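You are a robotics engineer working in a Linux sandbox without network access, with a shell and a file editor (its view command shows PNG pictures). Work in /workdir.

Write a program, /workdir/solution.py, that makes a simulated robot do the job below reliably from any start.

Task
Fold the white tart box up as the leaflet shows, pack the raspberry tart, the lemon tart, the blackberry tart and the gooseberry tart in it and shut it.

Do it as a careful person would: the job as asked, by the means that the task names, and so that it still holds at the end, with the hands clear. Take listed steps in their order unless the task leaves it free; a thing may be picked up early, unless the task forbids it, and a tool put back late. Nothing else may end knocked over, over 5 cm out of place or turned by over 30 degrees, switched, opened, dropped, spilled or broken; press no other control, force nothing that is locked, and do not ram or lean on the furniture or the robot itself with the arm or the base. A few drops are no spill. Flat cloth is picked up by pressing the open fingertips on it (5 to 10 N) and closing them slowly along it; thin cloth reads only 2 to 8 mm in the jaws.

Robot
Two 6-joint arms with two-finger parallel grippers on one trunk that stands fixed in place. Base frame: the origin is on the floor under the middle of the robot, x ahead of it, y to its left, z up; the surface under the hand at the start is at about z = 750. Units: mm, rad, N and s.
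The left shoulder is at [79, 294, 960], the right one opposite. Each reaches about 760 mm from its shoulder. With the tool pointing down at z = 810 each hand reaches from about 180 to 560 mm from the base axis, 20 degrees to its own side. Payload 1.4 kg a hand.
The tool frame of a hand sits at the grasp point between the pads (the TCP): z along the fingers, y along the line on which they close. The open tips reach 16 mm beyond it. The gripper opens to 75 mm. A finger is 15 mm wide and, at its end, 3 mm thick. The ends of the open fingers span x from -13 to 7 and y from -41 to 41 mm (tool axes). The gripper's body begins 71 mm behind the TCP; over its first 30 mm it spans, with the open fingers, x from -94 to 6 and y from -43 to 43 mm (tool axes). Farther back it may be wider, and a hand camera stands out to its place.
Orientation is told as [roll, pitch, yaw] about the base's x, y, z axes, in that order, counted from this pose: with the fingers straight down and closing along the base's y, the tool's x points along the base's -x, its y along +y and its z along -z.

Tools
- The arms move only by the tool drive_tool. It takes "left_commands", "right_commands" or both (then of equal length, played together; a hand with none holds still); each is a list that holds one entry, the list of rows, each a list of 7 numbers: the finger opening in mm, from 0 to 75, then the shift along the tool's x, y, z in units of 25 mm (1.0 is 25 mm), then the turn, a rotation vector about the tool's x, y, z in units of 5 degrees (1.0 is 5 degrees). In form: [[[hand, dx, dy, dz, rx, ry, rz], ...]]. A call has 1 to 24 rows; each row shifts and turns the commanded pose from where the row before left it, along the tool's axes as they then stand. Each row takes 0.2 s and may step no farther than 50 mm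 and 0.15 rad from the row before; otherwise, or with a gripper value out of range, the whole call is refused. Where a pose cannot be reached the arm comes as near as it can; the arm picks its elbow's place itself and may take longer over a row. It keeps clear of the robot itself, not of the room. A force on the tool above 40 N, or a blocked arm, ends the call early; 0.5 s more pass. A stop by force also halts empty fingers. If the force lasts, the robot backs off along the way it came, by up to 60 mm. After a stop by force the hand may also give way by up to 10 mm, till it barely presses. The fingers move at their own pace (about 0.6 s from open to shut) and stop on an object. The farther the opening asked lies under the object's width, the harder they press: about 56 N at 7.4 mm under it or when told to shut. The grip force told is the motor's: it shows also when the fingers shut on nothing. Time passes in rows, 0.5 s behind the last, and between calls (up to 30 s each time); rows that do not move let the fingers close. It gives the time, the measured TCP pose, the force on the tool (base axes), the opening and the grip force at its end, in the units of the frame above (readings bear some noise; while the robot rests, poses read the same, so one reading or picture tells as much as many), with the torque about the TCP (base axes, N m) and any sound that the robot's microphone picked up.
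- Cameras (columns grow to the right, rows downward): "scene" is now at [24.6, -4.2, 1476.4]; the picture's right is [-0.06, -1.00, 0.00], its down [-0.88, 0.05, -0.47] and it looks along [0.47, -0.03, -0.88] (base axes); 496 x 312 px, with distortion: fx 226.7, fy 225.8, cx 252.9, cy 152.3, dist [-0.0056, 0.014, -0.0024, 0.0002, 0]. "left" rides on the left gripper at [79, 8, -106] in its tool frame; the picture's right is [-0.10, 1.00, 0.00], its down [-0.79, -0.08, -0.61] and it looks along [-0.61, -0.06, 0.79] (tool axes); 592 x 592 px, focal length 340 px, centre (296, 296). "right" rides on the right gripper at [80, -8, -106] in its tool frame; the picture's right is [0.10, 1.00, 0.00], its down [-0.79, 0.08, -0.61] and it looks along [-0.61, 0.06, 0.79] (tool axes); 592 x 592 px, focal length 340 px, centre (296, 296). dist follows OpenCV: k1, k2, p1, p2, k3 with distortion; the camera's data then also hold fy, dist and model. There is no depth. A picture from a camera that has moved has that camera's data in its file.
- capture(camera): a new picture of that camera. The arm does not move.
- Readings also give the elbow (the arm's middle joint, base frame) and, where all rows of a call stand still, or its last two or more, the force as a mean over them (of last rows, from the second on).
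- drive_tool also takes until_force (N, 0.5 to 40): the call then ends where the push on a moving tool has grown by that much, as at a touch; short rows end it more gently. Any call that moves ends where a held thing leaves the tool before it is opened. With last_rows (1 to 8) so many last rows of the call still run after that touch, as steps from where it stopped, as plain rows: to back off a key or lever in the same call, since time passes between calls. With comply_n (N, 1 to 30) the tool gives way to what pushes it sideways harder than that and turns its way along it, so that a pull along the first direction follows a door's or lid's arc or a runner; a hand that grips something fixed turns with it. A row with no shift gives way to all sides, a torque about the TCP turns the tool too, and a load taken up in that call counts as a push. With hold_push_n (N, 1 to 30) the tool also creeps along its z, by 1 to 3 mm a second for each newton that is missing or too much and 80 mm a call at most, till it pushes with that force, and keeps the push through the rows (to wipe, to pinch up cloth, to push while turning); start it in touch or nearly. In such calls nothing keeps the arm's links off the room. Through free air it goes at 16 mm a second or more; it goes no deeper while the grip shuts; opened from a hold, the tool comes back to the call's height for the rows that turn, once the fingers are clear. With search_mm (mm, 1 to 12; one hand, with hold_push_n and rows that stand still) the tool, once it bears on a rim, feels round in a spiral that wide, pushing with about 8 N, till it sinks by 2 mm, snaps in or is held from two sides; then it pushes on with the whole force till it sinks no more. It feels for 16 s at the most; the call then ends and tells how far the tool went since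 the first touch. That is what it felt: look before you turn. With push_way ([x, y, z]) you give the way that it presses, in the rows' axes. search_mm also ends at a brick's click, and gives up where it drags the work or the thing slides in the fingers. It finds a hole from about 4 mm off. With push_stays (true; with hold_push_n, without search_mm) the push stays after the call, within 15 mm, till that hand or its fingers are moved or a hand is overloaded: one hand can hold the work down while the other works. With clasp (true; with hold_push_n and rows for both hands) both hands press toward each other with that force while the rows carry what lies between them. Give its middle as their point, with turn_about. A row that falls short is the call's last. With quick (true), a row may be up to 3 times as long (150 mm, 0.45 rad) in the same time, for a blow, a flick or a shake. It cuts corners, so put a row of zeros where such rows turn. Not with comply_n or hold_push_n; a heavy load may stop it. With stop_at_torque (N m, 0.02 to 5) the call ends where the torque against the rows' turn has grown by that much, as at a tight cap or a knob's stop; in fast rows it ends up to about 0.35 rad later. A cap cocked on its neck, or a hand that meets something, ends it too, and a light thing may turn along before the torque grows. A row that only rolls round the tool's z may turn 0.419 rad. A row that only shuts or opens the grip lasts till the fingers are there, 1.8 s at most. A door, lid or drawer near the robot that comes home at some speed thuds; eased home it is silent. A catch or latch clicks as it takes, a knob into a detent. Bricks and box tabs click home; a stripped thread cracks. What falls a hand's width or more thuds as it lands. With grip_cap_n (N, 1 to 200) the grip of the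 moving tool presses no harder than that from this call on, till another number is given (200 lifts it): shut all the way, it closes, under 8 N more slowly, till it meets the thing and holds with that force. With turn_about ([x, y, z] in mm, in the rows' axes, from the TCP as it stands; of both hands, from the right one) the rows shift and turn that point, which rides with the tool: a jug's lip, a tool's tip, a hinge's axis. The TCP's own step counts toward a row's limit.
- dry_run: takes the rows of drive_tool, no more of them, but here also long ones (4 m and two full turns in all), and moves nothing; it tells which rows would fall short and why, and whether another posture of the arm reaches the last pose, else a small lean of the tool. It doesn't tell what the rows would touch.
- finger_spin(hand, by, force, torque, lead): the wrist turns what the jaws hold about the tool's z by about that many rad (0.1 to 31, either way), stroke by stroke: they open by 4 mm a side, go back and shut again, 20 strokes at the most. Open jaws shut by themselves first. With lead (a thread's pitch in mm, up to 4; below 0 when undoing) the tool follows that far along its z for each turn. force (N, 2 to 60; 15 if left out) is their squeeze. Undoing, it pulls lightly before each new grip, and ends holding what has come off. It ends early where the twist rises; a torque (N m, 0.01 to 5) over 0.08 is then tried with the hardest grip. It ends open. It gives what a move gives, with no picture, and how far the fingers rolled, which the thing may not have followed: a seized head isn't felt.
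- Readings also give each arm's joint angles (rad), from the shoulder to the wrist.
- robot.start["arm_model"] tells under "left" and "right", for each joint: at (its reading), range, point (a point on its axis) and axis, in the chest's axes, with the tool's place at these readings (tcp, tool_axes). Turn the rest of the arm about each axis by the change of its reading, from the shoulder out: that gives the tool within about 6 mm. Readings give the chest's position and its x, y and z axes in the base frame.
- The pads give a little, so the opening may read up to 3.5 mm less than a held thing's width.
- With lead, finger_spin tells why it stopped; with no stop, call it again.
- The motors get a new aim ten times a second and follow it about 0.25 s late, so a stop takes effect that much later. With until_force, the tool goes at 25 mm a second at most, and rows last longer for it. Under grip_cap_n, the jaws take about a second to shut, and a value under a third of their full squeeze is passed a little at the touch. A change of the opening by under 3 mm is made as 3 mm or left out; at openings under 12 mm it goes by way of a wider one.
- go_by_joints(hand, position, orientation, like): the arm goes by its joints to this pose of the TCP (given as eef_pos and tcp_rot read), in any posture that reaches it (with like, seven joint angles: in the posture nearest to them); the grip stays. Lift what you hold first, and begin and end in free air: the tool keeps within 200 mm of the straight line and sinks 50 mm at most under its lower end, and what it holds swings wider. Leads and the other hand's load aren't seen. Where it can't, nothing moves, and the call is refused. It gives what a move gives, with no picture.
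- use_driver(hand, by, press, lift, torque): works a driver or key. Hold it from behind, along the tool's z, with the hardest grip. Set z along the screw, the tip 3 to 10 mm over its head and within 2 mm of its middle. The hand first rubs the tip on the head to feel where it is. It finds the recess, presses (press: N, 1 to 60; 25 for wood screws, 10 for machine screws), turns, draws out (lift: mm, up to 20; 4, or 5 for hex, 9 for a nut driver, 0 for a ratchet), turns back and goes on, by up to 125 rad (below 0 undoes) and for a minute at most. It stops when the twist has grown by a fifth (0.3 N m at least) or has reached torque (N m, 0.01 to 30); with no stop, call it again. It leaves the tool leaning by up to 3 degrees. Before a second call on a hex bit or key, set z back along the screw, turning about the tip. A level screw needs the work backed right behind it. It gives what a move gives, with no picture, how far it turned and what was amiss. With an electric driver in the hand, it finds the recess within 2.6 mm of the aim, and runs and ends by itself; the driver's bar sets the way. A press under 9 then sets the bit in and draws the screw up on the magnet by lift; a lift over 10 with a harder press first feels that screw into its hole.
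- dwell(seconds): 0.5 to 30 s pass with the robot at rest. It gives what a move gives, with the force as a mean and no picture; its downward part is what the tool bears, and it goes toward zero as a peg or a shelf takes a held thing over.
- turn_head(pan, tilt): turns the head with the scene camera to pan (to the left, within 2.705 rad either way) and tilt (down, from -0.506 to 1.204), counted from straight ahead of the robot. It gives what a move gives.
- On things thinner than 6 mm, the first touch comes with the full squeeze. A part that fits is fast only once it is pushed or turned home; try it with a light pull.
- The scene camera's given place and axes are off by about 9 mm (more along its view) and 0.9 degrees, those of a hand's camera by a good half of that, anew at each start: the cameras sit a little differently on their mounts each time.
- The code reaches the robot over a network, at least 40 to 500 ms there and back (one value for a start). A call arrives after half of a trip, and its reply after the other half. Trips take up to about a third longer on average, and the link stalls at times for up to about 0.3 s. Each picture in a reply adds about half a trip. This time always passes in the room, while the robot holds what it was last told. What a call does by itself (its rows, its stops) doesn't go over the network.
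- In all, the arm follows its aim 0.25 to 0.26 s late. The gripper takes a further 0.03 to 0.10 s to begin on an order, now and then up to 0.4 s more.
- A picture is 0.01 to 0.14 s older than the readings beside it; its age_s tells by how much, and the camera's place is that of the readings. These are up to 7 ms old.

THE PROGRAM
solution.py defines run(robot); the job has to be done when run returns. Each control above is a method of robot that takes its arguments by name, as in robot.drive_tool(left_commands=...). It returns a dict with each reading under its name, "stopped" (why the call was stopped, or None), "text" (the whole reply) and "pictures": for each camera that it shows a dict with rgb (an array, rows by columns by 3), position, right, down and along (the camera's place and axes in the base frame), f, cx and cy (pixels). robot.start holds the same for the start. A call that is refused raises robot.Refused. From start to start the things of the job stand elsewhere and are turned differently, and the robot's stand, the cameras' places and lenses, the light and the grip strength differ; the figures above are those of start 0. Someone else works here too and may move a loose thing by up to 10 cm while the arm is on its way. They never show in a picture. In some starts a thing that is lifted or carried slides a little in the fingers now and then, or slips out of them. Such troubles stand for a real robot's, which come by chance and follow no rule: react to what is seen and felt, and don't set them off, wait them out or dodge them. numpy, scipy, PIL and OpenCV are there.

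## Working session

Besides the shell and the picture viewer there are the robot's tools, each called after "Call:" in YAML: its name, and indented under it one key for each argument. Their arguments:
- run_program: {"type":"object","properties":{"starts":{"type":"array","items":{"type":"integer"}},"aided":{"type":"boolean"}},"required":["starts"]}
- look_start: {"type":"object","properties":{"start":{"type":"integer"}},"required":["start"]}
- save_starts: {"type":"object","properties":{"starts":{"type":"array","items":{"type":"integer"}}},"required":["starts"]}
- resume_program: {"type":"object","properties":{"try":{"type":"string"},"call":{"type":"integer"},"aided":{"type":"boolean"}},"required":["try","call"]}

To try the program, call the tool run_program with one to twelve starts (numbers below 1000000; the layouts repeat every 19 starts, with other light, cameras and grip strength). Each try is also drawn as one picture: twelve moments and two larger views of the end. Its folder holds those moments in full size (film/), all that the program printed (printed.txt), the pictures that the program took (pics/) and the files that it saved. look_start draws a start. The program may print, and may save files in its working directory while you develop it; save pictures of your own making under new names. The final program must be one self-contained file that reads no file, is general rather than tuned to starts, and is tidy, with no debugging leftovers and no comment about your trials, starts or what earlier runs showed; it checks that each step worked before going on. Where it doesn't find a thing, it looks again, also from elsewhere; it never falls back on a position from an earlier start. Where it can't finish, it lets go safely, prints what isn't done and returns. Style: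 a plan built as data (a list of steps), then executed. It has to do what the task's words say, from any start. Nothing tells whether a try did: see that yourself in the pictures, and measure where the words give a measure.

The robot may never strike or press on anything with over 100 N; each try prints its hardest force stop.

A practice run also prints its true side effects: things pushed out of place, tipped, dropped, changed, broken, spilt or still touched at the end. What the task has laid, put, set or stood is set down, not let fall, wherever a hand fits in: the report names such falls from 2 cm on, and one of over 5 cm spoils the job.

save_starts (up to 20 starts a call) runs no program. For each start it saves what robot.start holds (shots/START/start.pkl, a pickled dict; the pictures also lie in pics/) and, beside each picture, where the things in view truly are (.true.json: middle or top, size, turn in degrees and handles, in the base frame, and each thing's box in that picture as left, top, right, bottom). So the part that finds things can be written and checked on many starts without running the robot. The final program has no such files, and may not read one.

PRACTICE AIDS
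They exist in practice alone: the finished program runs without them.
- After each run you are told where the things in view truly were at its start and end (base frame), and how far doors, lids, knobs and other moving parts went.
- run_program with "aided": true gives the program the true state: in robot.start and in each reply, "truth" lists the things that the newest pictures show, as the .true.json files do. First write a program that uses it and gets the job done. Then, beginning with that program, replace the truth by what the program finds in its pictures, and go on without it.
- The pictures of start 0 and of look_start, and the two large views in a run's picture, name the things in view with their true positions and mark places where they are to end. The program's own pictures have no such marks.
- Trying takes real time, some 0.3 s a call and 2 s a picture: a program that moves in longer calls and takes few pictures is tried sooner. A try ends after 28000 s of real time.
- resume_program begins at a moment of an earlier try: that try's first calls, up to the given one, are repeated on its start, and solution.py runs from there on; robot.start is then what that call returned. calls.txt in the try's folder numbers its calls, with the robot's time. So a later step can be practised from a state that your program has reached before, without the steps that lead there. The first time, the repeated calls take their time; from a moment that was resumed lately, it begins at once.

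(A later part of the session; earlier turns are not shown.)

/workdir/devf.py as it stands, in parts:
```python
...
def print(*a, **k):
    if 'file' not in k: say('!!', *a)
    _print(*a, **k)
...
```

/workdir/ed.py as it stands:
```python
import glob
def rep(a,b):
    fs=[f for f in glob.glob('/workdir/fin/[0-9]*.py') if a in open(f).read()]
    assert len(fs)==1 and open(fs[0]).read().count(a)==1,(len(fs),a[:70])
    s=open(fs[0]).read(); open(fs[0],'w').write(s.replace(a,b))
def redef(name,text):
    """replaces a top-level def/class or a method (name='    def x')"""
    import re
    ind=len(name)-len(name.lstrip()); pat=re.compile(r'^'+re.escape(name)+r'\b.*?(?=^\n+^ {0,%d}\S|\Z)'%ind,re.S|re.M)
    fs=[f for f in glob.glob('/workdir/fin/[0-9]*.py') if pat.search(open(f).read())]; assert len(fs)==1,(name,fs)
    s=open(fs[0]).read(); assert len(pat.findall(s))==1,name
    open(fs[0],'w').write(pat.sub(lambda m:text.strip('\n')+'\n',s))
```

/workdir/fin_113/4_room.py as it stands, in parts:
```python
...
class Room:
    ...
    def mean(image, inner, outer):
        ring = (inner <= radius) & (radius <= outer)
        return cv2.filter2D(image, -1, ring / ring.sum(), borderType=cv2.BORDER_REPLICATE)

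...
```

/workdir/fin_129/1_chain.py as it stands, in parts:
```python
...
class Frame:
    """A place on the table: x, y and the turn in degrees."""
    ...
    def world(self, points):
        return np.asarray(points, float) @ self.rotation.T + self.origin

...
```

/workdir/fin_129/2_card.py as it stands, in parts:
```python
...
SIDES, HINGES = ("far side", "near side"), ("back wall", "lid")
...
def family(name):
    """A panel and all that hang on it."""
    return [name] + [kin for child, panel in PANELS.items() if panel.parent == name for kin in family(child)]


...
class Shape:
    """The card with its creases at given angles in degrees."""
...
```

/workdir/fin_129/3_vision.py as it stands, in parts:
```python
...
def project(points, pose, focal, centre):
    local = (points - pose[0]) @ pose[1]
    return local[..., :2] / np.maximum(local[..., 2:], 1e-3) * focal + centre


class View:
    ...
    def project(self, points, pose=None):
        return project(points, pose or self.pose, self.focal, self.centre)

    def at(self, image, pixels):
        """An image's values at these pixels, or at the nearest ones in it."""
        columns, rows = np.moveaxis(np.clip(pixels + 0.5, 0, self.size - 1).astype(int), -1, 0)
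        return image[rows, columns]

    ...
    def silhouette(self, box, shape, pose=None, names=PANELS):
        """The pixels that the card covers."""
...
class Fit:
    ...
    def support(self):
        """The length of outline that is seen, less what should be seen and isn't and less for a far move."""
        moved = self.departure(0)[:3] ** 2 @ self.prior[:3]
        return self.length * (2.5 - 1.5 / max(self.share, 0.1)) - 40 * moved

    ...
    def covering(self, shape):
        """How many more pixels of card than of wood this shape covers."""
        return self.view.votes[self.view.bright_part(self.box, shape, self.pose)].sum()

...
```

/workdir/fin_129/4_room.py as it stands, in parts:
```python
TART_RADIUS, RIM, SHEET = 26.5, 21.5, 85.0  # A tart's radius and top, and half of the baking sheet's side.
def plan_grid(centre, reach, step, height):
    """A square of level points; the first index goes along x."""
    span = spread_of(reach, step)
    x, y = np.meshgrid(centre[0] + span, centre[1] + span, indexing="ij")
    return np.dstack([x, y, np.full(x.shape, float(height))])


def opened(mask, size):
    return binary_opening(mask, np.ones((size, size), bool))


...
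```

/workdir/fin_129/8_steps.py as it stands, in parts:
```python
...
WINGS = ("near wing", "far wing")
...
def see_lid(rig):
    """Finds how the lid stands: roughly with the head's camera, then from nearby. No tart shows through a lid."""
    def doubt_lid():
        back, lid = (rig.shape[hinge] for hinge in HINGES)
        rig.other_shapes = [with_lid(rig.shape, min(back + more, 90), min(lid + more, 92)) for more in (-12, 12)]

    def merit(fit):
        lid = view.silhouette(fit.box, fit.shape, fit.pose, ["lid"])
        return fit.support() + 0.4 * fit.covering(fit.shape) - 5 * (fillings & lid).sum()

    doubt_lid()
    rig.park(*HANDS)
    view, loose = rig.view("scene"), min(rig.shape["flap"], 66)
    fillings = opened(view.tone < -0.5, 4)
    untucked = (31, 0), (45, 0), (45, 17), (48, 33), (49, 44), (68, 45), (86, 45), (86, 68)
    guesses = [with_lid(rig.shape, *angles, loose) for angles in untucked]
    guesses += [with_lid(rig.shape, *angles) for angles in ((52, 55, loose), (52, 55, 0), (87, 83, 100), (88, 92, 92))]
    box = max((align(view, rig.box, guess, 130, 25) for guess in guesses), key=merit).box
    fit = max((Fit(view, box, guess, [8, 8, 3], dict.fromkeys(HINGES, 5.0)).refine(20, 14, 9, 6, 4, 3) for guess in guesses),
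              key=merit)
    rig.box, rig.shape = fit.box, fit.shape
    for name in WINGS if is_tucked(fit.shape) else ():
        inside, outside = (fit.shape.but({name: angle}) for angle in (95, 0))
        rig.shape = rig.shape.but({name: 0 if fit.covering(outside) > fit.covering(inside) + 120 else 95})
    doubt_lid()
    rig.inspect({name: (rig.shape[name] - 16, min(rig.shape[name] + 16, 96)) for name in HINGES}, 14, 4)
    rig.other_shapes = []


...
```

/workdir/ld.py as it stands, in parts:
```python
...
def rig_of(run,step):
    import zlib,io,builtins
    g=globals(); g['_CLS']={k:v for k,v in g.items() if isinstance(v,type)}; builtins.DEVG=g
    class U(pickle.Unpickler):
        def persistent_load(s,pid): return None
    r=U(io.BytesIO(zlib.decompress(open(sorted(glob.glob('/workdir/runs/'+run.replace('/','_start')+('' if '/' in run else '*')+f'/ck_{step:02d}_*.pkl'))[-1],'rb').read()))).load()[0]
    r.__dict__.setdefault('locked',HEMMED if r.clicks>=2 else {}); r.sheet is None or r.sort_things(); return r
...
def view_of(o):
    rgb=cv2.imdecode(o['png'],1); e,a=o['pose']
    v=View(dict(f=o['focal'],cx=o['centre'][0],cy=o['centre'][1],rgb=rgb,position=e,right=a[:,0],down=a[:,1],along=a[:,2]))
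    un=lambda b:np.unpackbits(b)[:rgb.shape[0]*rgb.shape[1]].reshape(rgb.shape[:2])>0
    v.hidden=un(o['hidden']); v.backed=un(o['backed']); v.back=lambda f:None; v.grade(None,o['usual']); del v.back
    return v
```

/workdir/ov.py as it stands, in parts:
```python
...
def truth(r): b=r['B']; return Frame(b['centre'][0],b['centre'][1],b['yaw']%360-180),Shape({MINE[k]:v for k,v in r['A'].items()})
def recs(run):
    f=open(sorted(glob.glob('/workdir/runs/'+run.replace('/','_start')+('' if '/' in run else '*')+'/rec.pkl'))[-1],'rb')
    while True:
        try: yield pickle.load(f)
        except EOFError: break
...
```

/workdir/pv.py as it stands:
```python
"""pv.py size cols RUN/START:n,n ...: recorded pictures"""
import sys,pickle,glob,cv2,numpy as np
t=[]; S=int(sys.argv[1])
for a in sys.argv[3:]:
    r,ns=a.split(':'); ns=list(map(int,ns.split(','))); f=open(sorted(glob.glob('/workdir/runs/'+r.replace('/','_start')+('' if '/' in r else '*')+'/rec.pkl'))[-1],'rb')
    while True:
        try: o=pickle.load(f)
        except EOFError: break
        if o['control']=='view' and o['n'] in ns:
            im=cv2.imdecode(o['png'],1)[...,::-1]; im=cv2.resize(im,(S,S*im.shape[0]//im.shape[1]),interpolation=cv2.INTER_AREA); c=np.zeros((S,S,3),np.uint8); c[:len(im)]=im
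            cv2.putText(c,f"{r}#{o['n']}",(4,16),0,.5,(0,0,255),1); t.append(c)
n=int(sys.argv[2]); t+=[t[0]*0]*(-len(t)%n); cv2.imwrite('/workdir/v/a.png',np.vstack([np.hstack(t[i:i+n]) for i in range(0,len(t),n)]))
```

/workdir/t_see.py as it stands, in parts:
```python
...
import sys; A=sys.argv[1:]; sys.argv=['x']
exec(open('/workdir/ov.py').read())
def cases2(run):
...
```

View /workdir/v/a.png

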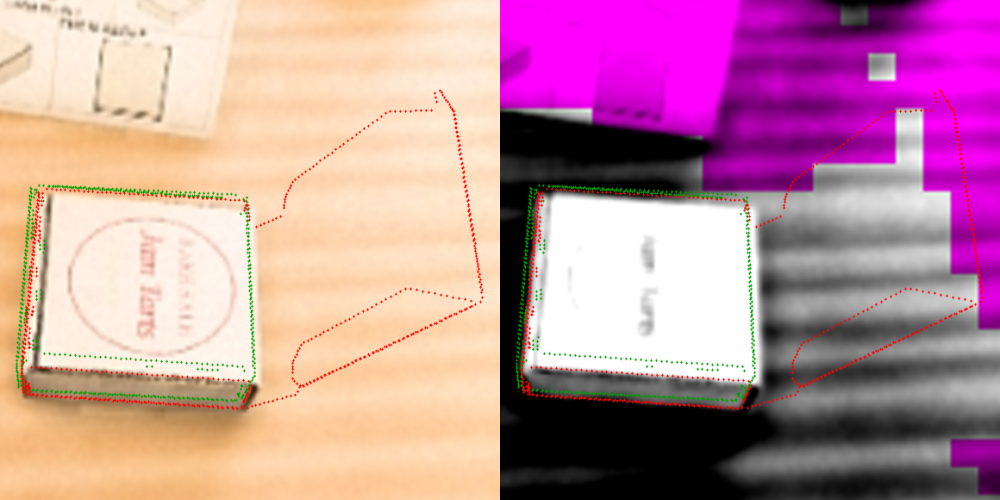

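```bash
cd /workdir; cat > t_see2.py <<'EOF'
"""t_see2.py RUN/START ...: runs the head camera's part of the real see_lid"""
import sys; A=sys.argv[1:]; sys.argv=['x']
exec(open('/workdir/ov.py').read())
class R: pass
for run in A:
    try: RR=list(recs(run))
    except Exception: continue
    L={r['n'] for r in RR if r['control']=='locate'}
    for r in RR:
        if r['control']=='view' and r['camera']=='scene' and r['n'] not in L and r['step']>=19:
            view=view_of(r); view.spread=np.repeat([0.004,1.5],3)
            try: rig0=rig_of(run,r['step'])
            except Exception as e: print(run,e); continue
            rig=R(); rig.shape=Shape(r['angles']); rig.box=Frame(*r['box']); rig.packed=rig0.packed
            rig.park=lambda *a:None; rig.view=lambda c:view; rig.inspect=lambda *a:None
            see_lid(rig); tb,ts=truth(r)
            g=np.array([rig.shape[k] for k in HINGES]); t=np.array([ts[k] for k in HINGES])
            print(run,r['n'],len(rig.packed),np.round(g),round(rig.shape['flap']),[round(rig.shape[k]) for k in WINGS],'true',np.round(t),round(ts['flap']),np.round(rig.box.values-tb.values),'BAD'*int(abs(g.sum()-t.sum())>14),flush=True)
EOF
python3 - <<'EOF'
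from ed import *
rep('''    """Finds how the lid stands: roughly with the head's camera, then from nearby. No tart shows through a lid."""''',
    '''    """Finds how the lid stands: roughly with the head's camera, then from nearby. Tarts show unless it hides them."""''')
rep('''        lid = view.silhouette(fit.box, fit.shape, fit.pose, ["lid"])
        return fit.support() + 0.4 * fit.covering(fit.shape) - 5 * (fillings & lid).sum()
''','''        lid, cover = (view.silhouette(fit.box, fit.shape, fit.pose, names) for names in (["lid"], family("lid")))
        missing = view.at((view.votes > 0.9) & ~cover, view.project(fit.box.world(tarts), fit.pose)).mean()
        return fit.support() + 0.4 * fit.covering(fit.shape) - 5 * (fillings & lid).sum() - 1500 * missing
''')
rep('''    fillings = opened(view.tone < -0.5, 4)
''','''    fillings = opened(view.tone < -0.5, 4)
    tarts = np.array([plan_grid(middle[:2], 10, 10, RIM) for middle in rig.packed.values()])
''')
EOF
grep -n "def plan_grid" -A8 fin/*.py; ls -d runs/12[0-9]_* runs/11[5689]_* | sed 's/runs\///; s/_start/\//' | tr '\n' ' ' > /tmp/lst; time python3 t_see2.py $(cat /tmp/lst)
```

```text
fin/4_room.py:4:def plan_grid(centre, reach, step, height):
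fin/4_room.py-5-    """A square of level points; the first index goes along x."""
fin/4_room.py-6-    span = spread_of(reach, step)
fin/4_room.py-7-    x, y = np.meshgrid(centre[0] + span, centre[1] + span, indexing="ij")
fin/4_room.py-8-    return np.dstack([x, y, np.full(x.shape, float(height))])
fin/4_room.py-9-
fin/4_room.py-10-
fin/4_room.py-11-def opened(mask, size):
fin/4_room.py-12-    return binary_opening(mask, np.ones((size, size), bool))
115/10 568 4 [45. 18.] 54 [83, 96] true [43. 17.] 54 [ 3.  2. -0.] 
115/10 590 4 [46. 19.] 54 [82, 96] true [44. 19.] 54 [ 3.  2. -0.] 
115/10 610 4 [46. 20.] 54 [81, 97] true [44. 19.] 54 [5. 1. 0.] 
115/10 630 4 [32.  2.] 54 [81, 98] true [44. 20.] 54 [7. 0. 2.] BAD
115/10 640 4 [45. 19.] 54 [81, 98] true [42. 19.] 54 [ 5.  1. -0.] 
115/16 595 4 [88. 92.] 92 [95, 95] true [87. 93.] 87 [-3. -1.  0.] 
115/16 605 4 [88. 92.] 92 [95, 95] true [88. 95.] 84 [-5. -1.  1.] 
115/17 494 4 [48. 21.] 62 [88, 97] true [45. 24.] 56 [6. 8. 1.] 
115/17 528 4 [90. 95.] 92 [95, 0] true [90. 88.] 92 [7. 8. 1.] 
115/17 537 4 [89. 95.] 92 [95, 0] true [90. 90.] 90 [ 6. 10.  1.] 
115/3 533 4 [89. 91.] 92 [95, 95] true [87. 92.] 88 [ -4. -12.  -1.] 
115/3 542 4 [90. 90.] 100 [95, 95] true [88. 95.] 85 [ -7. -11.  -1.] 
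116/15 607 4 [52. 47.] 66 [101, 92] true [49. 51.] 48 [ 14. -13.  -0.] 
116/15 613 4 [31. -0.] 58 [100, 92] true [49. 51.] 48 [ 13. -13.  -0.] BAD
116/15 622 4 [32.  0.] 58 [100, 92] true [49. 51.] 48 [ 42. -13.  -1.] BAD
116/15 641 4 [31. -0.] 58 [100, 92] true [53. 54.] 48 [ -8. -13.  -1.] BAD
116/15 667 4 [51. 54.] 58 [108, 92] true [52. 53.] 48 [ 16. -13.   0.] 
116/15 690 4 [51. 54.] 58 [108, 92] true [52. 53.] 47 [ 15. -13.  -2.] 
116/20 649 4 [93. 83.] 100 [95, 95] true [88. 93.] 87 [7. 1. 2.] 
116/20 659 4 [94. 83.] 100 [95, 95] true [88. 94.] 86 [6. 1. 2.] 
116/20 665 4 [94. 83.] 100 [95, 95] true [88. 94.] 86 [7. 1. 2.] 
116/20 675 4 [93. 83.] 100 [95, 95] true [88. 95.] 85 [6. 1. 2.] 
116/20 681 4 [94. 83.] 100 [95, 95] true [88. 95.] 85 [6. 1. 2.] 
116/20 691 4 [94. 83.] 100 [95, 95] true [88. 95.] 85 [6. 1. 2.] 
116/21 590 4 [85. 89.] 92 [95, 95] true [87. 84.] -12 [14. 22. -0.] 
116/21 599 4 [86. 90.] 92 [95, 95] true [87. 84.] -12 [16. 23. -1.] 
116/21 611 4 [85. 89.] 92 [95, 95] true [87. 84.] -12 [14. 22. -0.] 
116/21 648 4 [90. 85.] 100 [95, 95] true [87. 88.] -26 [13. -4. -1.] 
116/21 660 4 [86. 90.] 92 [95, 95] true [87. 85.] -26 [14. 20. -1.] 
116/21 668 4 [86. 89.] 92 [95, 95] true [87. 85.] -26 [12. 20.  0.] 
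116/21 678 4 [85. 89.] 92 [95, 95] true [86. 83.] -26 [15. 19. -0.] 
116/21 686 4 [85. 89.] 92 [95, 95] true [86. 83.] -26 [15. 19. -0.] 
116/21 698 4 [92. 73.] 66 [95, 94] true [86. 81.] -26 [13. -6. -1.] 
116/21 706 4 [87. 69.] 58 [95, 94] true [86. 81.] -26 [4. 3. 7.] 
116/30 532 4 [46. 18.] 52 [98, 90] true [44. 17.] 53 [-5. -2. -2.] 
116/30 555 4 [46. 18.] 56 [98, 89] true [44. 19.] 53 [-7. -1. -1.] 
116/30 601 4 [46. 42.] 66 [99, 90] true [47. 41.] 56 [-6. -4.  1.] 
116/30 609 4 [46. 42.] 58 [99, 90] true [47. 41.] 56 [-6. -4.  0.] 
116/30 649 4 [85. 94.] 92 [95, 95] true [87. 92.] 87 [-6. -1. -1.] 
116/30 659 4 [86. 88.] 100 [95, 95] true [88. 94.] 86 [-12.  -1.   0.] 
116/31 520 4 [49. 52.] 66 [96, 99] true [49. 49.] 69 [ 5. -1.  3.] 
116/31 526 4 [50. 47.] 58 [96, 99] true [49. 49.] 69 [-4.  9.  1.] 
116/31 535 4 [50. 47.] 58 [96, 99] true [49. 49.] 69 [-3.  9.  1.] 
116/31 553 4 [51. 54.] 58 [96, 99] true [52. 51.] 26 [5. 1. 1.] 
116/31 584 4 [50. 53.] 58 [97, 101] true [52. 51.] 26 [-11.   4.   2.] 
116/31 601 4 [50. 52.] 58 [97, 101] true [52. 51.] 26 [-12.   4.   1.] 
116/32 573 4 [87. 91.] 92 [95, 95] true [88. 94.] 86 [-22.   2.   1.] 
116/32 582 4 [87. 91.] 92 [95, 95] true [88. 94.] 85 [-22.   2.   1.] 
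118/44 589 4 [47. 32.] 57 [86, 90] true [41. 16.] 1 [ 0. -6.  1.] BAD
118/44 648 4 [47. 18.] 47 [86, 78] true [11. 37.] 1 [-9.  2.  0.] BAD
118/44 667 4 [46. 32.] 46 [82, 78] true [12. 37.] 1 [-12.   2.  -1.] BAD
118/44 730 4 [91. 86.] 100 [95, 95] true [ 0. 26.] 0 [ -22. -124.    7.] BAD
118/44 743 4 [90. 86.] 100 [95, 95] true [ 0. 26.] 0 [ -23. -155.    9.] BAD
118/44 749 4 [90. 86.] 100 [95, 95] true [ 0. 26.] 0 [ -23. -155.    9.] BAD
118/45 566 4 [51. 54.] 0 [100, 100] true [52. 56.] -2 [ 8. -9.  2.] 
118/45 573 4 [52. 55.] 0 [100, 100] true [52. 56.] -2 [17.  3. -6.] 
118/45 599 4 [44. -1.] 58 [101, 100] true [52. 56.] 1 [14. -5.  0.] BAD
118/45 615 4 [32.  1.] 58 [101, 100] true [54. 57.] 1 [14. -6.  1.] BAD
118/45 635 4 [31. -0.] 58 [101, 100] true [52. 56.] 1 [13.  3. -1.] BAD
118/45 654 4 [84. 43.] 58 [101, 100] true [53. 57.] 1 [152.  46.  23.] BAD
118/46 637 4 [88. 90.] 92 [95, 95] true [88. 91.] 88 [-8. -3.  0.] 
118/46 646 4 [88. 91.] 92 [95, 95] true [88. 94.] 86 [-10.  -3.   1.] 
118/48 547 4 [50. 54.] 66 [96, 101] true [50. 54.] 67 [13.  4.  0.] 
118/48 554 4 [50. 53.] 0 [96, 101] true [50. 54.] 67 [14.  4.  0.] 
118/48 582 4 [51. 35.] 58 [36, 101] true [41. 46.] 67 [1. 6. 1.] 
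118/48 602 4 [53. 56.] 0 [36, 101] true [53. 56.] 67 [9. 5. 2.] 
118/48 618 4 [53. 55.] 58 [37, 101] true [54. 56.] 67 [12.  4.  1.] 
118/48 635 4 [53. 57.] 58 [36, 101] true [54. 56.] 67 [11.  5.  0.] 
118/50 584 4 [87. 91.] 92 [95, 95] true [87. 91.] 88 [-3. 11.  1.] 
118/50 593 4 [87. 91.] 92 [95, 95] true [88. 95.] 85 [-7. 12.  2.] 
118/52 580 4 [84. 89.] 92 [95, 95] true [87. 84.] 91 [ 7. -3. -1.] 
118/52 589 4 [85. 94.] 92 [95, 95] true [88. 94.] 86 [ 4. -3.  0.] 
118/55 519 4 [50. 55.] 66 [97, 100] true [51. 55.] 62 [4. 9. 1.] 
118/55 527 4 [50. 55.] 58 [97, 100] true [51. 55.] 62 [4. 9. 1.] 
118/55 553 4 [47. 20.] 62 [103, 103] true [28. 41.] 58 [-5. 13.  1.] 
118/55 571 4 [48. 46.] 58 [103, 103] true [42. 53.] 58 [ 4. 12.  2.] 
118/55 595 4 [49. 47.] 57 [100, 104] true [44. 54.] 58 [ 6. 12.  0.] 
118/55 612 4 [45. 32.] 57 [100, 104] true [28. 51.] 62 [ 3. 12.  0.] 
118/56 651 4 [93. 85.] 100 [95, 95] true [89. 91.] 89 [-1. -5.  0.] 
118/56 660 4 [93. 86.] 100 [95, 95] true [89. 93.] 87 [-2. -5.  0.] 
119/48 568 4 [89. 87.] 100 [95, 95] true [87. 92.] 87 [-2.  5.  1.] 
119/48 577 4 [89. 88.] 100 [95, 95] true [88. 95.] 87 [-4.  5.  1.] 
120/48 565 4 [89. 87.] 100 [95, 95] true [88. 93.] 87 [-3.  4.  1.] 
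120/48 575 4 [88. 90.] 92 [95, 95] true [88. 94.] 85 [-3.  5.  1.] 
121/48 566 4 [50. 47.] 66 [98, 101] true [51. 46.] 72 [11.  4.  1.] 
121/48 573 4 [50. 48.] 66 [98, 101] true [51. 46.] 72 [12.  4.  0.] 
121/48 609 4 [87. 88.] 92 [95, 95] true [87. 90.] 89 [-1.  5.  0.] 
121/48 619 4 [87. 90.] 92 [95, 95] true [88. 95.] 84 [-3.  5.  1.] 
122/48 567 4 [49. 48.] 66 [97, 101] true [49. 48.] 71 [10.  5.  1.] 
123/48 568 4 [88. 90.] 92 [95, 95] true [88. 95.] 85 [-3.  5.  1.] 
123/48 577 4 [89. 87.] 100 [95, 95] true [88. 95.] 85 [-4.  5.  1.] 
124/48 568 4 [87. 88.] 92 [95, 95] true [87. 89.] 90 [1. 5. 0.] 
124/48 577 4 [89. 87.] 100 [95, 95] true [88. 94.] 85 [-4.  5.  1.] 
125/48 568 4 [52. 54.] 66 [97, 101] true [51. 55.] 70 [10.  4.  1.] 
126/48 566 4 [88. 90.] 92 [95, 95] true [88. 95.] 85 [-3.  5.  1.] 
126/48 575 4 [88. 90.] 92 [95, 95] true [88. 95.] 85 [-3.  4.  1.] 
127/48 569 4 [51. 48.] 66 [97, 101] true [51. 48.] 68 [11.  4.  0.] 
128/57 529 4 [86. 89.] 92 [95, 95] true [87. 90.] 89 [-12.  -4.  -1.] 
128/57 538 4 [87. 92.] 92 [95, 95] true [88. 95.] 85 [-13.  -4.  -0.] 
128/58 636 4 [85. 90.] 92 [95, 95] true [87. 90.] 89 [ 9. 11.  3.] 
128/58 645 4 [86. 92.] 92 [95, 95] true [88. 95.] 85 [ 8. 11.  3.] 
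128/61 575 4 [87. 90.] 92 [95, 95] true [87. 90.] 89 [-14.   0.  -1.] 
128/61 584 4 [87. 91.] 92 [95, 95] true [88. 94.] 86 [-18.   1.   0.] 
128/62 551 4 [87. 90.] 100 [95, 95] true [87. 91.] 88 [-20. -12.  -1.] 
128/62 560 4 [88. 92.] 100 [95, 95] true [88. 94.] 86 [-20. -12.  -1.] 
128/63 501 4 [89. 88.] 92 [95, 95] true [87. 89.] 90 [-2. -5. -2.] 
128/63 510 4 [92. 85.] 100 [95, 95] true [88. 94.] 86 [-9. -5. -0.] 
128/66 522 4 [87. 90.] 92 [95, 95] true [87. 92.] 87 [ 2. 13.  2.] 
128/66 534 4 [88. 91.] 92 [95, 95] true [88. 95.] 84 [-0. 13.  2.] 
128/68 551 4 [86. 91.] 92 [95, 95] true [87. 90.] 89 [-7.  0.  0.] 
128/68 560 4 [87. 91.] 92 [95, 95] true [88. 94.] 86 [-11.   0.   1.] 
128/70 615 4 [88. 87.] 100 [95, 95] true [88. 93.] 87 [-20.   1.   1.] 
128/70 625 4 [86. 91.] 92 [95, 95] true [88. 94.] 87 [-20.   1.   1.] 
128/71 557 4 [89. 89.] 92 [95, 95] true [87. 91.] 88 [ 2. -7. -1.] 
128/71 566 4 [90. 89.] 92 [95, 95] true [88. 94.] 86 [-0. -8. -0.] 
128/73 557 4 [89. 86.] 100 [95, 95] true [87. 90.] 89 [-8.  0.  0.] 
128/73 567 4 [89. 86.] 100 [95, 95] true [88. 93.] 86 [-10.  -0.   1.] 
129/58 599 4 [85. 91.] 92 [95, 95] true [87. 91.] 88 [11. 13.  2.] 
129/58 611 4 [86. 92.] 92 [95, 95] true [88. 95.] 85 [ 7. 14.  3.] 
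129/60 513 4 [86. 91.] 92 [95, 95] true [87. 91.] 88 [-9. -9. -0.] 
129/60 522 4 [88. 88.] 100 [95, 95] true [88. 94.] 85 [-13.  -8.   1.] 
129/62 603 4 [87. 92.] 92 [95, 95] true [87. 90.] 89 [-16. -15.  -2.] 
129/62 612 4 [89. 90.] 100 [95, 95] true [88. 94.] 86 [-20. -14.  -1.] 
129/74 578 4 [85. 93.] 92 [95, 95] true [87. 92.] 88 [-1. 11.  2.] 
129/74 584 4 [85. 93.] 92 [95, 95] true [87. 92.] 88 [-1. 11.  2.] 
129/74 602 4 [86. 97.] 92 [95, 95] true [88. 94.] 85 [ 1. 10.  2.] 
129/74 611 4 [87. 91.] 100 [95, 95] true [88. 94.] 85 [-2. 11.  2.] 
129/76 544 4 [87. 92.] 92 [95, 95] true [87. 91.] 89 [-7. -5. -1.] 
129/76 551 4 [87. 92.] 92 [95, 95] true [87. 91.] 89 [-8. -5. -1.] 
129/76 572 4 [89. 84.] 100 [95, 95] true [88. 95.] 84 [-17.  -6.   1.] 
129/76 614 4 [87. 68.] 66 [0, 104] true [88. 94.] 86 [-7. -3. -1.] BAD
129/76 620 4 [87. 68.] 66 [0, 104] true [88. 94.] 86 [-7. -3. -1.] BAD
129/76 655 4 [88. 94.] 92 [95, 95] true [88. 95.] 85 [-7. -4. -1.] 
129/76 661 4 [88. 95.] 92 [95, 95] true [88. 95.] 85 [-7. -4. -1.] 
129/76 690 4 [87. 92.] 92 [95, 95] true [88. 94.] 86 [-6. -3. -1.] 
129/76 696 4 [87. 92.] 92 [95, 95] true [88. 94.] 86 [-6. -3. -1.] 
129/78 515 4 [87. 89.] 92 [95, 95] true [87. 92.] 87 [ 6. -2.  1.] 
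129/78 525 4 [87. 90.] 92 [95, 95] true [88. 95.] 85 [ 5. -2.  1.] 
129/83 596 4 [87. 89.] 92 [95, 95] true [87. 90.] 89 [3. 0. 0.] 
129/83 606 4 [89. 87.] 100 [95, 95] true [88. 94.] 85 [ 0. -0.  1.] 
129/84 580 4 [89. 86.] 100 [95, 95] true [87. 92.] 88 [-8. -4. -0.] 
129/84 589 4 [89. 86.] 100 [95, 95] true [88. 94.] 86 [-10.  -3.   1.] 
129/86 685 4 [87. 90.] 92 [95, 95] true [87. 91.] 89 [1. 6. 0.] 
129/86 695 4 [87. 92.] 92 [95, 95] true [88. 95.] 85 [-3.  7.  2.] 
129/88 502 4 [86. 90.] 92 [95, 95] true [87. 91.] 88 [-6.  9.  1.] 
129/88 511 4 [87. 92.] 92 [95, 95] true [88. 94.] 86 [-6.  9.  2.] 
129/91 527 4 [85. 90.] 92 [95, 95] true [87. 90.] 89 [ -1. -10.  -1.] 
129/91 536 4 [86. 92.] 92 [95, 95] true [88. 94.] 86 [ -2. -10.  -0.] 
129/94 603 4 [86. 91.] 92 [95, 95] true [87. 91.] 88 [-1.  3. -0.] 
129/94 612 4 [86. 92.] 92 [95, 95] true [88. 94.] 86 [-4.  5.  1.] 
real	7m29.944s
user	7m26.444s
sys	0m2.535s
```

```bash
cd /workdir; sed -n '/^== 21/,$p' runs/129_start74/log.txt | ./F | grep -v "^\* choose" | sed -n '22,50p' | cut -c1-150; echo; cat t_grip.py; python3 t_grip.py 129/76 128/58 129/83 | cut -c1-220
```

```text
 #573 l g[0,67,55] e[1,-1,4] w73.6 G0 F[-4,4,1] B[388,-86,-2] BW87 FL88 FWg98 LID91 NW98
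 #574 r g[0,-130,78] e[2,4,1] w49.4 G0 F[1,0,-3] B[384,-120,0] BW87 FL88 FWg98 LID92 NW98
 #575 l g[0,67,105] e[1,0,2] w73.6 G0 F[1,0,-4] B[384,-120,0] BW87 FL88 FWg98 LID92 NW98
 #576 l g[-170,477,180] e[1,0,1] w73.6 G0 F[3,1,1] B[384,-120,0] BW87 FL88 FWg98 LID92 NW98
 #577 r g[-156,-323,180] e[0,0,-2] w74.5 G0 F[2,1,-1] B[384,-120,0] BW87 FL88 FWg98 LID92 NW98
 #579 r g[-177,-73,203] e[-1,0,0] w74.5 G0 F[0,0,1] B[384,-120,0] BW87 FL88 FWg98 LID92 NW98
= #580 hand r14 share0.94 len1124 moved[2,-8,1] err[3,4,2] cam[0,1,-5] BW=46/87 LID=0/92 FL=66/88
* see_lid [46,0,66] B[384,-120,0] BW87 FL88 FWg98 LID92 NW98
!! shut the lid: the flap is not inside the front wall
 #581 r g[-181,-61,199] e[0,-1,-1] w74.5 G0 F[0,2,2] B[384,-120,0] BW87 FL88 FWg98 LID92 NW98
 #582 r g[-203,-61,263] e[1,1,-1] w74.5 G0 F[0,-2,-3] B[384,-120,0] BW87 FL88 FWg98 LID92 NW98
 #583 r g[-168,-277,180] e[0,0,0] w74.5 G0 F[1,1,1] B[384,-120,0] BW87 FL88 FWg98 LID92 NW98
 #585 r g[-108,-75,142] e[-4,-1,-2] w74.5 G0 F[1,-1,2] B[384,-120,0] BW87 FL88 FWg98 LID92 NW98
= #586 hand r14 share0.91 len1108 moved[-1,-9,1] err[1,3,3] cam[0,1,-4] BW=29/87 LID=-2/92 FL=66/88
 #587 r g[-26,-193,209] e[2,-1,0] w74.5 G0 F[-4,1,-3] B[384,-120,0] BW87 FL88 FWg98 LID92 NW98
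? #588 locate failed r45 B[384,-120,0] BW87 FL88 FWg98 LID92 NW98
 #589 r g[-85,-99,182] e[0,-1,1] w74.5 G0 F[-1,-1,1] B[384,-120,0] BW87 FL88 FWg98 LID92 NW98
? #590 locate failed r45 B[384,-120,0] BW87 FL88 FWg98 LID92 NW98
 #591 r g[-169,-275,180] e[0,0,0] w74.5 G0 F[3,-1,1] B[384,-120,0] BW87 FL88 FWg98 LID92 NW98
= #592 scene r140 share0.95 len1960 moved[1,9,-1] err[2,12,1] cam[0,0,0] BW=40/87 LID=-1/92 NW=97/98 FWg=48/98 FL=66/88
* best_place [386,-108,1]->[500,-100,-70] hint(410, -150, -70) worth[16] space21 7s
 #593 r g[87,-19,88] e[-2,-2,1] w56.5 G0 F[0,0,2] B[384,-120,0] BW87 FL88 FWg98 LID92 NW98
= #594 hand r25 share0.97 len540 moved[-2,-5,0] err[0,8,2] cam[0,0,0] BW=29/87 LID=-2/92 FWg=48/98 FL=66/88
 #595 r g[87,0,36] e[-3,-5,10] w56.5 G0 F[1,-4,19] B[384,-119,0] BW90 FL87 FWg98 LID92 NW98
 #596 r g[86,0,36] e[-2,-1,11] w1.6 G52 F[-1,-2,23] B[382,-118,0] BW88 FL86 FWg98 LID93 NW98
!#597 stopped in row 10 (right hand): the held thing left the tool; the commanded pose is now the measured one
 #598 r g[131,-28,42] e[0,0,0] w0.0 G40 F[5,2,2] B[421,-109,-15]z802 BW88 FL86 FWg88 LID94 NW98
!! shut the lid: stopped in row 10 (right hand): the held thing left the tool; the commanded pose is now the measured one
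 #599 r g[131,-28,42] e[8,0,4] w59.4 G0 F[-1,-1,8] B[405,-101,-15]z785 BW88 FL86 FWg88 LID94 NW98

from ld import *
import re
for run in sys.argv[1:]:
    log=open('/workdir/runs/'+run.replace('/','_start')+'/log.txt').read()
    R={r['n']:r for r in recs(run) if 'r' in r}
    for part in re.split(r'(?m)^== ',log):
        if ' pack the' not in part[:20]: continue
        for m in re.finditer(r'(?m)^ #(\d+) ([lr]) g\[-?\d+,-?\d+,(\d|1[0-4])\] e\S+ w6[6-9]',part):
            n=int(m[1]); h='left' if m[2]=='l' else 'right'; s=''
            for k in range(n+1,n+14):
                r=R.get(k,{}).get('r')
                if not r: continue
                if r[h+'_width']>55: break
                t=f"{r[h+'_width']:.1f}/{r[h+'_gripper_force']:.1f}"+('!' if r['stopped'] else '')
                if R[k]['control']=='drive_tool': s+=' '+t
            print(run,part.split()[3][:4],m[2],' '.join(s.split()[:6]))
129/76 rasp r 46.0/1.5! 46.0/1.0 42.9/1.4! 42.8/1.2 42.8/1.0 42.8/1.1
129/76 lemo l 46.6/3.0 46.6/2.8 46.6/2.3 46.6/2.6 46.6/2.9 46.6/2.4
129/76 blac l 46.4/2.9 46.4/2.8 46.4/2.2 46.4/2.7 46.4/2.8 46.4/3.1
129/76 goos l 47.5/1.7 47.5/2.3 47.5/2.0 47.5/1.6 47.5/1.6 47.5/2.8
128/58 rasp r 42.8/5.0! 42.8/4.8 42.8/5.0 42.8/5.1 42.8/5.3 42.8/4.9
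128/58 lemo l 46.4/2.5 46.2/2.1 46.2/1.9 46.2/2.1 46.2/1.3 46.2/2.0
128/58 blac r 43.0/1.6! 42.8/0.7
128/58 blac l 41.6/2.2! 41.6/2.0 41.6/2.2 41.6/2.1 41.6/1.8 41.6/2.0
128/58 goos l 45.6/3.0 45.6/3.0 45.6/2.4 45.6/2.4 45.6/2.5 45.6/2.5
129/83 rasp r 46.5/2.5 46.5/2.6 46.5/2.2 46.5/2.9 46.5/2.5 46.5/2.2
129/83 lemo l 46.0/7.8! 46.2/2.7 46.2/3.0 46.2/2.9 46.2/2.7 46.2/2.9
129/83 blac r 47.5/1.9 47.5/1.7 47.5/2.2 47.5/1.4 47.5/1.7 47.5/2.0
129/83 goos l 47.5/1.3 47.5/1.8 47.5/2.4 47.5/2.0 47.5/2.2 47.5/1.7
```

```bash
cd /workdir; cat > t_txt.py <<'EOF'
from ld import *
run,a,b=sys.argv[1],int(sys.argv[2]),int(sys.argv[3])
for r in recs(run):
    if 'r' in r and a<=r['n']<=b:
        x=r['r']; h=sys.argv[4]
        print(r['n'],r['control'],'t%.1f'%x['t'],np.round(x[h+'_eef_pos'],1),'w',x[h+'_width'],'G',x[h+'_gripper_force'],'F',x[h+'_contact_force'],(x['stopped'] or '')[:60],[ (t['name'][:4],t['centre'],t.get('size')) for t in x.get('truth',[]) if t['name'].startswith(sys.argv[5])][:1])
EOF
python3 t_txt.py 129/76 420 432 right rasp; ./N 129/76 418 436 | cut -c1-120; grep -n -B8 -A3 "left the tool" runs/129_start83/log.txt | ./F | cut -c1-110 | tail -14
```

```text
420 drive_tool t1235.3 [327.4 192.7 864. ] w 74.5 G 0.1 F [1.9, 3.0, 0.5]  [('rasp', [341.0, 183.0, 763.0], [53.0, 53.0, 19.0])]
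421 capture t1235.3 [327.4 192.7 864. ] w 74.5 G 0.1 F [1.9, 3.0, 0.5]  [('rasp', [341.0, 183.0, 763.0], [53.0, 53.0, 19.0])]
422 drive_tool t1237.5 [333.5 200.  827.8] w 74.5 G 0.2 F [-2.8, -7.1, 1.6]  [('rasp', [341.0, 183.0, 763.0], [53.0, 53.0, 19.0])]
423 capture t1237.5 [333.5 200.  827.8] w 74.5 G 0.2 F [-2.8, -7.1, 1.6]  [('rasp', [341.0, 183.0, 763.0], [53.0, 53.0, 19.0])]
424 drive_tool t1239.5 [334.7 197.8 804.5] w 74.5 G 0.1 F [2.0, 6.7, -2.2]  [('rasp', [341.0, 183.0, 763.0], [53.0, 53.0, 19.0])]
425 drive_tool t1241.2 [336.  198.1 783.8] w 74.5 G 0.0 F [0.6, 0.3, 2.3]  [('rasp', [341.0, 183.0, 763.0], [53.0, 53.0, 19.0])]
426 drive_tool t1242.4 [336.4 199.9 783.2] w 67.5 G 0.2 F [3.5, 6.8, 4.1]  [('rasp', [341.0, 183.0, 763.0], [53.0, 53.0, 19.0])]
427 drive_tool t1245.9 [335.7 201.9 783.3] w 46.0 G 1.5 F [-1.9, -3.2, 1.2] stopped in row 7 (right hand): the held thing left the tool; [('rasp', [340.0, 185.0, 764.0], [53.0, 53.0, 19.0])]
428 go_by_joints t1246.8 [335.7 201.9 783.3] w 46.0 G 0.8 F [-1.7, -2.0, 1.5]  [('rasp', [340.0, 185.0, 764.0], [53.0, 53.0, 19.0])]
429 drive_tool t1249.1 [333.6 197.1 783.2] w 46.0 G 1.0 F [-1.2, -2.9, -0.8]  [('rasp', [337.0, 180.0, 764.0], [53.0, 53.0, 19.0])]
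430 drive_tool t1251.2 [333.8 197.4 783.9] w 42.9 G 1.4 F [1.5, 3.0, 0.3] stopped in row 6 (right hand): the held thing left the tool; [('rasp', [337.0, 181.0, 763.0], [53.0, 53.0, 19.0])]
431 go_by_joints t1252.2 [333.8 197.4 783.9] w 42.8 G 0.9 F [0.6, 2.5, 0.9]  [('rasp', [337.0, 181.0, 764.0], [53.0, 53.0, 19.0])]
432 drive_tool t1253.5 [334.3 197.3 783.1] w 42.8 G 1.2 F [2.4, 5.4, 1.0]  [('rasp', [337.0, 181.0, 763.0], [53.0, 53.0, 19.0])]
= #418 hand r45 share0.95 len916 moved[-1,-4,0] err[-7,-7,0] cam[0,0,0]
* best_route right comfort4 cost6 z[24,24,-94] x[-66,-66,-34] at[34,-36,11]
#420 r g[-134,267,93] e[0,0,-1] w74 G0 F[1,3,0] B[426,-102,-10] BW30 FBe88 FFe90 FL69 FS91 FW90 FWg100 IW99 LID-2 NBe87 
* spot_tarts r[-129,277]/[-133,266,13] l[-47,242]/[-53,234,13] b[-94,361]/[-102,346,13] g[-31,312]/[-21,314,13]
#422 r g[-129,277,61] e[-1,-2,-6] w74 G0 F[-1,-7,2]
* spot_tarts r[-128,273]/[-133,266,13] l[-48,239]/[-53,234,13] b[-94,356]/[-102,346,13]
#424 r g[-128,274,35] e[0,0,-3] w74 G0 F[1,7,-2]
#425 r g[-128,274,11] e[1,0,0] w74 G0 F[1,0,2]
#426 r g[-128,274,11] e[1,2,-1] w67 G0 F[2,7,4]
!#427 stopped in row 7 (right hand): the held thing left the tool; the commanded pose is now the measured one
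#429 r g[-128,274,11] e[-1,-2,0] w46 G1 F[-1,-3,-1]
!#430 stopped in row 6 (right hand): the held thing left the tool; the commanded pose is now the measured one
#432 r g[-128,274,11] e[-1,-1,0] w42 G1 F[1,6,1]
#433 r g[-128,274,45] e[0,1,-1] w42 G1 F[1,3,-2]
#435 r g[34,-36,78] e[-2,0,-2] w42 G1 F[0,0,-2]
= #436 hand r15 share0.93 len396 moved[-2,0,0] err[-9,-7,0] cam[0,0,-1]
513- #467 l g[-34,-36,78] e[0,-1,1] w46.2 G3 F[-3,7,-1] B[389,-131,0] BW32 FL66 FWg99 LID-2 NW98
--
552- #500 r g[31,33,78] e[-1,-2,0] w47.5 G2 F[-7,-3,-1] B[388,-131,0] BW32 FL66 FWg99 LID-2 NW98
553-? #501 locate failed r15 B[388,-131,0] BW32 FL66 FWg99 LID-2 NW98
554-* choose right comfort29 cost-18 z[0,0,-100] x[-87,50,0] at[31,34,134] 
555- #502 r g[31,33,134] e[-1,-2,-2] w47.5 G1 F[0,0,-3] B[388,-131,0] BW32 FL66 FWg99 LID-2 NW98
556-= #503 hand r110 share0.85 len276 moved[1,0,0] err[8,0,0] cam[0,0,5]
557- #504 r g[31,34,78] e[0,-2,1] w47.5 G2 F[-1,0,1] B[388,-131,0] BW32 FL66 FWg99 LID-2 NW98
558- #505 r g[31,34,42] e[1,-2,0] w47.5 G2 F[-1,1,2] B[388,-131,0] BW32 FL66 FWg99 LID-2 NW98
559- #506 r g[31,34,20] e[0,-2,1] w47.5 G2 F[-1,-1,1] B[388,-131,0] BW32 FL66 FWg99 LID-2 NW98
560:!#507 stopped in row 5 (right hand): the held thing left the tool; the commanded pose is now the measured 
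561- #509 r g[31,34,12] e[-1,-1,4] w46.2 G0 F[-8,-3,7] B[389,-131,0] BW32 FL66 FWg99 LID-2 NW98
562- #510 r g[31,34,12] e[-1,0,2] w62.0 G0 F[0,1,5] B[394,-129,1] BW32 FL66 FWg99 LID-2 NW98
563- #511 r g[31,34,94] e[0,0,-1] w62.2 G0 F[1,0,-3] B[394,-129,1] BW32 FL66 FWg99 LID-2 NW98
```

```bash
cd /workdir; cat fin/5_arm.py | sed -n '40,126p'; ls runs/129_start76 | grep -v ck_; ls /workdir; 
```

```text
    def camera_on(self, position, rotation, errors):
        return position + rotation @ (self.mount[0] + errors[12:]), rotation @ self.mount[1] @ turn(errors[9:12])

    def solve(self, pose, q=None):
        """The motor angles (near q) that truly put the finger tips at this pose, or None."""
        position = WORLD.world(pose.tip) - pose.rotation @ TIP
        first = self.chain.postures(position, pose.rotation) if q is None else q + self.errors[:6]
        true = self.chain.inverse(position, pose.rotation, first)
        return None if true is None else true - self.bend(self.chain.weight(true - self.errors[:6]), self.errors)

    def balls(self, q, width):
        """The hand, wrist and forearm (the last seven) as balls in the base frame, for one posture or many."""
        position, rotation, points, _ = self.chain.forward(q + self.errors[:6])
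        hand = hand_balls(width)
        shares = np.linspace(0, 1, 7)[:, None]
        centres = np.concatenate([hand[:, :3] @ np.swapaxes(rotation, -1, -2) + position[..., None, :],
                                  points[..., 4:5, :], points[..., 3:5, :].mean(-2, keepdims=True),
                                  points[..., 2:3, :] * shares + points[..., 3:4, :] * (1 - shares)], -2)
        radii = np.broadcast_to(np.r_[hand[:, 3], np.full(9, 42.0)][:, None], centres.shape[:-1] + (1,))
        return np.concatenate([centres, radii], -1)

    def cover(self, q, width):
        """Balls that cover all of the arm in a picture."""
        points = self.chain.forward(q + self.errors[:6])[2]
        links = np.r_[np.linspace(points[1], points[2], 8), np.linspace(points[2], points[3], 10)]
        return np.r_[self.balls(q, width) + [0, 0, 0, 9], np.c_[links, np.r_[np.full(8, 70), np.linspace(75, 52, 10)]]]

    def rows_for(self, poses):
        """For each pose of the base frame the row of drive_tool and the arm's state after it."""
        q, lead, sent, rows = self.q, self.lead, self.sent, []
        for pose in poses:
            before, q = q, self.solve(pose.but(shift=self.trim), q)
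            if q is None:
                raise Trouble(f"the {self.hand} hand cannot reach far enough")
            lead = np.clip(lead + 2 * (q - before), -Chain.FRICTION, Chain.FRICTION)
            command = q + lead + self.chain.effort(q, pose.push) * (Chain.GIVE + Chain.HIDDEN_GIVE)
            command = np.clip(command, self.chain.limits[:, 0] + 0.035, self.chain.limits[:, 1] - 0.035)
            step = self.chain.step(sent, command)
            count = int(max(np.linalg.norm(step[:3]) / 46, np.linalg.norm(step[3:]) / 0.143)) + 1
            for part in np.linspace(sent, command, count + 1)[1:]:
                row = np.r_[np.clip(pose.width, 0, 75), self.chain.step(sent, part) / np.repeat([25, np.radians(5)], 3)]
                rows.append((row.tolist(), (q, lead, part, pose)))
                sent = part
        return rows

    def add_sighting(self, q, fit):
        covariance = fit.covariance[3:, 3:] + np.diag(np.repeat([0.003, 0.8], 3) ** 2)
        whiten = np.linalg.inv(np.linalg.cholesky(covariance))
        self.sightings.append((q, self.chain.weight(q), fit.box, *fit.pose, whiten))

    def misfits(self, errors, box):
        """All sightings of the flat blank and of the finger tips against the model, in standard deviations."""
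        parts = [(errors - self.PRIOR) / self.SPREAD]
        for q, weight, seen, eye, axes, whiten in self.sightings:
            position, rotation = self.camera_on(*self.chain.forward(q + self.bend(weight, errors))[:2], errors)
            rotation = seen.rotation @ box.rotation.T @ rotation
            parts.append(whiten @ np.r_[rotvec(rotation @ axes.T), seen.world(box.local(position)) - eye])
        if self.tips:
            lens, pixels, width = self.tips
            corners = np.array([(self.TIP_CORNER + EY * width / 2) * [1, side, 1] for side in (-1, 1)])
            parts.append((project(corners, self.camera_on(np.zeros(3), np.eye(3), errors), *lens) - pixels).ravel())
        return np.concatenate(parts)


def fit_errors(arms, guess):
    """Fits both arms' errors and the blank's place to all sightings; gives that place."""
    spread = np.array([10.0, 10.0, 1.7])

    def misfits(x):
        parts = [arm.misfits(errors, Frame(*x[30:])) for arm, errors in zip(arms, x[:30].reshape(2, -1))]
        return np.concatenate(parts + [(x[30:] - guess.values) / spread])

    first = np.concatenate([arm.errors for arm in arms] + [guess.values])
    scale = np.r_[Arm.SPREAD, Arm.SPREAD, spread]
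    x = least_squares(misfits, first, x_scale=scale, loss="soft_l1", f_scale=2.0, max_nfev=20).x
    for arm, errors in zip(arms, x[:30].reshape(2, -1)):
        arm.errors = errors
        arm.goal = arm.pose_at(arm.q, arm.goal.width)
    return Frame(*x[30:])


def body_gap(balls):
    """How far balls are from the robot's platform and from the arms' feet."""
    x, y, z, radius = np.moveaxis(balls, -1, 0)
    platform = np.hypot(np.maximum(x - 146, 0), np.maximum(z - 835, 0))
    foot = np.hypot(np.maximum(np.hypot(x - 60, np.abs(y) - 300) - 40, 0), np.maximum(z - 990, 0))
    return (np.minimum(platform, foot) - radius).min(-1)
calls.txt
film
film.png
log.txt
pics
printed.txt
rec.pkl
solution.py
C
F
L
N
S
TL
TP
ar.py
b.py
core.py
crease.py
crease_old.py
crop.py
devf.py
dry
dry.py
e1.py
e116.py
e116b.py
e117.py
e118.py
e119.py
e120.py
e121.py
e122.py
e2.py
e3.py
e4.py
ed.py
errfit.py
ev.py
exp.py
exp_law.py
fake.py
fin
fin_087
fin_091
fin_094
fin_102
fin_106
fin_107
fin_110
fin_111
fin_113
fin_114
fin_115
fin_116
fin_118
fin_119pre
fin_128
fin_129
fin_129pre
fitall.py
fits.pkl
hem.py
jq.py
k2.py
k3.py
k4.py
k5.py
k6.py
k7.py
k8.py
k9.py
kfit.py
l2
last.py
lay.py
ld.py
lg
lib0.py
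lib1.py
m1.py
m2.py
m3.py
m4.py
m5.py
m6.py
m7.py
maps.py
mk.sh
mkx.py
mont.py
mv.py
old_vision.py
ov.py
pics
pv.py
q.py
r1.txt
r2.txt
reg.txt
rm.py
runs
s1.py
s10.py
s2.py
s3.py
s4.py
s5.py
s6.py
s7.py
s8.py
s9.py
shots
sim.py
smoke.py
sol_old.py
solution.py
src
start0
t1.py
t10.py
t2.py
t3.py
t4.py
t5.py
t6.py
t7.py
t8.py
t9.py
t_a.py
t_blue.py
t_body.py
t_body2.py
t_body3.py
t_cal.py
t_cal2.py
t_cal3.py
t_dbg.py
t_gap.py
t_grip.py
t_h.py
t_lid.py
t_map.py
t_pin.py
t_reg.py
t_reg2.py
t_room.py
t_see.py
t_see2.py
t_sheet.py
t_tab.py
t_tab2.py
t_tint.py
t_tint2.py
t_tint3.py
t_tr.py
t_txt.py
t_w.py
t_w2.py
t_why.py
t_wl.py
tartpics.py
tints.pkl
tq.py
tt.py
tt2.py
tt3.py
tt4.py
tt5.py
tt6.py
tt7.py
tt8.py
u1.py
v
vis.py
vt.py
w1.py
w2.py
w3.py
x
```

```bash
cd /workdir; ./N 129/76 436 447 | cut -c1-100 | grep -v "^\* choose"; python3 pv.py 520 3 129/76:421,423,436 128/58:0 && python3 - <<'EOF'
from ld import *
for run in ('128/58',):
    import re
    log=open('/workdir/runs/'+run.replace('/','_start')+'/log.txt').read()
    for l in log.split('\n'):
        if 'left the tool' in l or ' pack the' in l: print(l[:90])
EOF
cat runs/129_start76/printed.txt | head -20
```

```text
= #436 hand r15 share0.93 len396 moved[-2,0,0] err[-9,-7,0] cam[0,0,-1]
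#437 r g[34,-36,41] e[-2,0,0] w42 G1 F[0,0,2] B[426,-102,-10] BW30 FBe88 FFe90 FL69 FS91 FW90 FWg100
#438 r g[34,-36,19] e[-2,0,1] w42 G1 F[0,0,2]
#439 r g[34,-36,11] e[-1,1,0] w42 G1 F[0,-1,3]
#440 r g[34,-36,11] e[-2,0,0] w61 G0 F[2,1,1]
#441 r g[34,-36,93] e[-1,1,0] w61 G0 F[0,0,-2]
* spot_tarts r[26,-39]/[28,-42,12]
== 17 pack the lemon tart #442 t1274
#443 r g[-132,-320,180] e[-2,0,1] w74 G0 F[4,0,1]
= #444 scene r140 share0.94 len1864 moved[3,4,0] err[-6,-3,-1] cam[0,0,0] BW=24/30
* find_tarts r[-11,-4] l[-7,-4] b[-4,-5] g[-6,-7] sheet[396,189,58]
#445 r g[-104,-60,113] e[-2,-1,0] w74 G0 F[1,0,2]
= #446 hand r45 share0.97 len880 moved[-1,-3,0] err[-7,-6,0] cam[0,0,0]
* best_route left comfort4 cost5 z[34,0,-94] x[-94,0,-34] at[-37,-36,11]
#447 r g[-134,-321,180] e[-2,1,0] w74 G0 F[-2,1,1]
== 15 pack the raspberry tart #467 t1388 B[380,-143,-2] BW32 FBe88 FFe90 FL65 FS90 FW90 FW
!#479 stopped in row 10 (right hand): the held thing left the tool; the commanded pose is 
== 16 pack the lemon tart #490 t1440 B[380,-143,-2] BW32 FBe88 FFe90 FL65 FS90 FW90 FWg98 
!#511 stopped in row 5 (left hand): the held thing left the tool; the commanded pose is no
== 17 pack the blackberry tart #516 t1498 B[379,-143,-2] BW32 FBe88 FFe90 FL65 FS90 FW90 F
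!#530 stopped in row 12 (right hand): the held thing left the tool; the commanded pose is 
!! pack the blackberry tart: the blackberry tart is not in the jaws
!! pack the blackberry tart: the blackberry tart has moved
!#567 stopped in row 4 (left hand): the held thing left the tool; the commanded pose is no
== 18 pack the gooseberry tart #578 t1643 B[380,-142,-3] BW32 FBe88 FFe90 FL65 FS90 FW90 F
shut the lid: the flap is not inside the front wall
shut the lid: the near wing is not in the jaws
shut the lid: the flap is not inside the front wall
shut the lid: the flap is not inside the front wall
shut the lid: the flap is not inside the front wall
Not done: shut the lid
```

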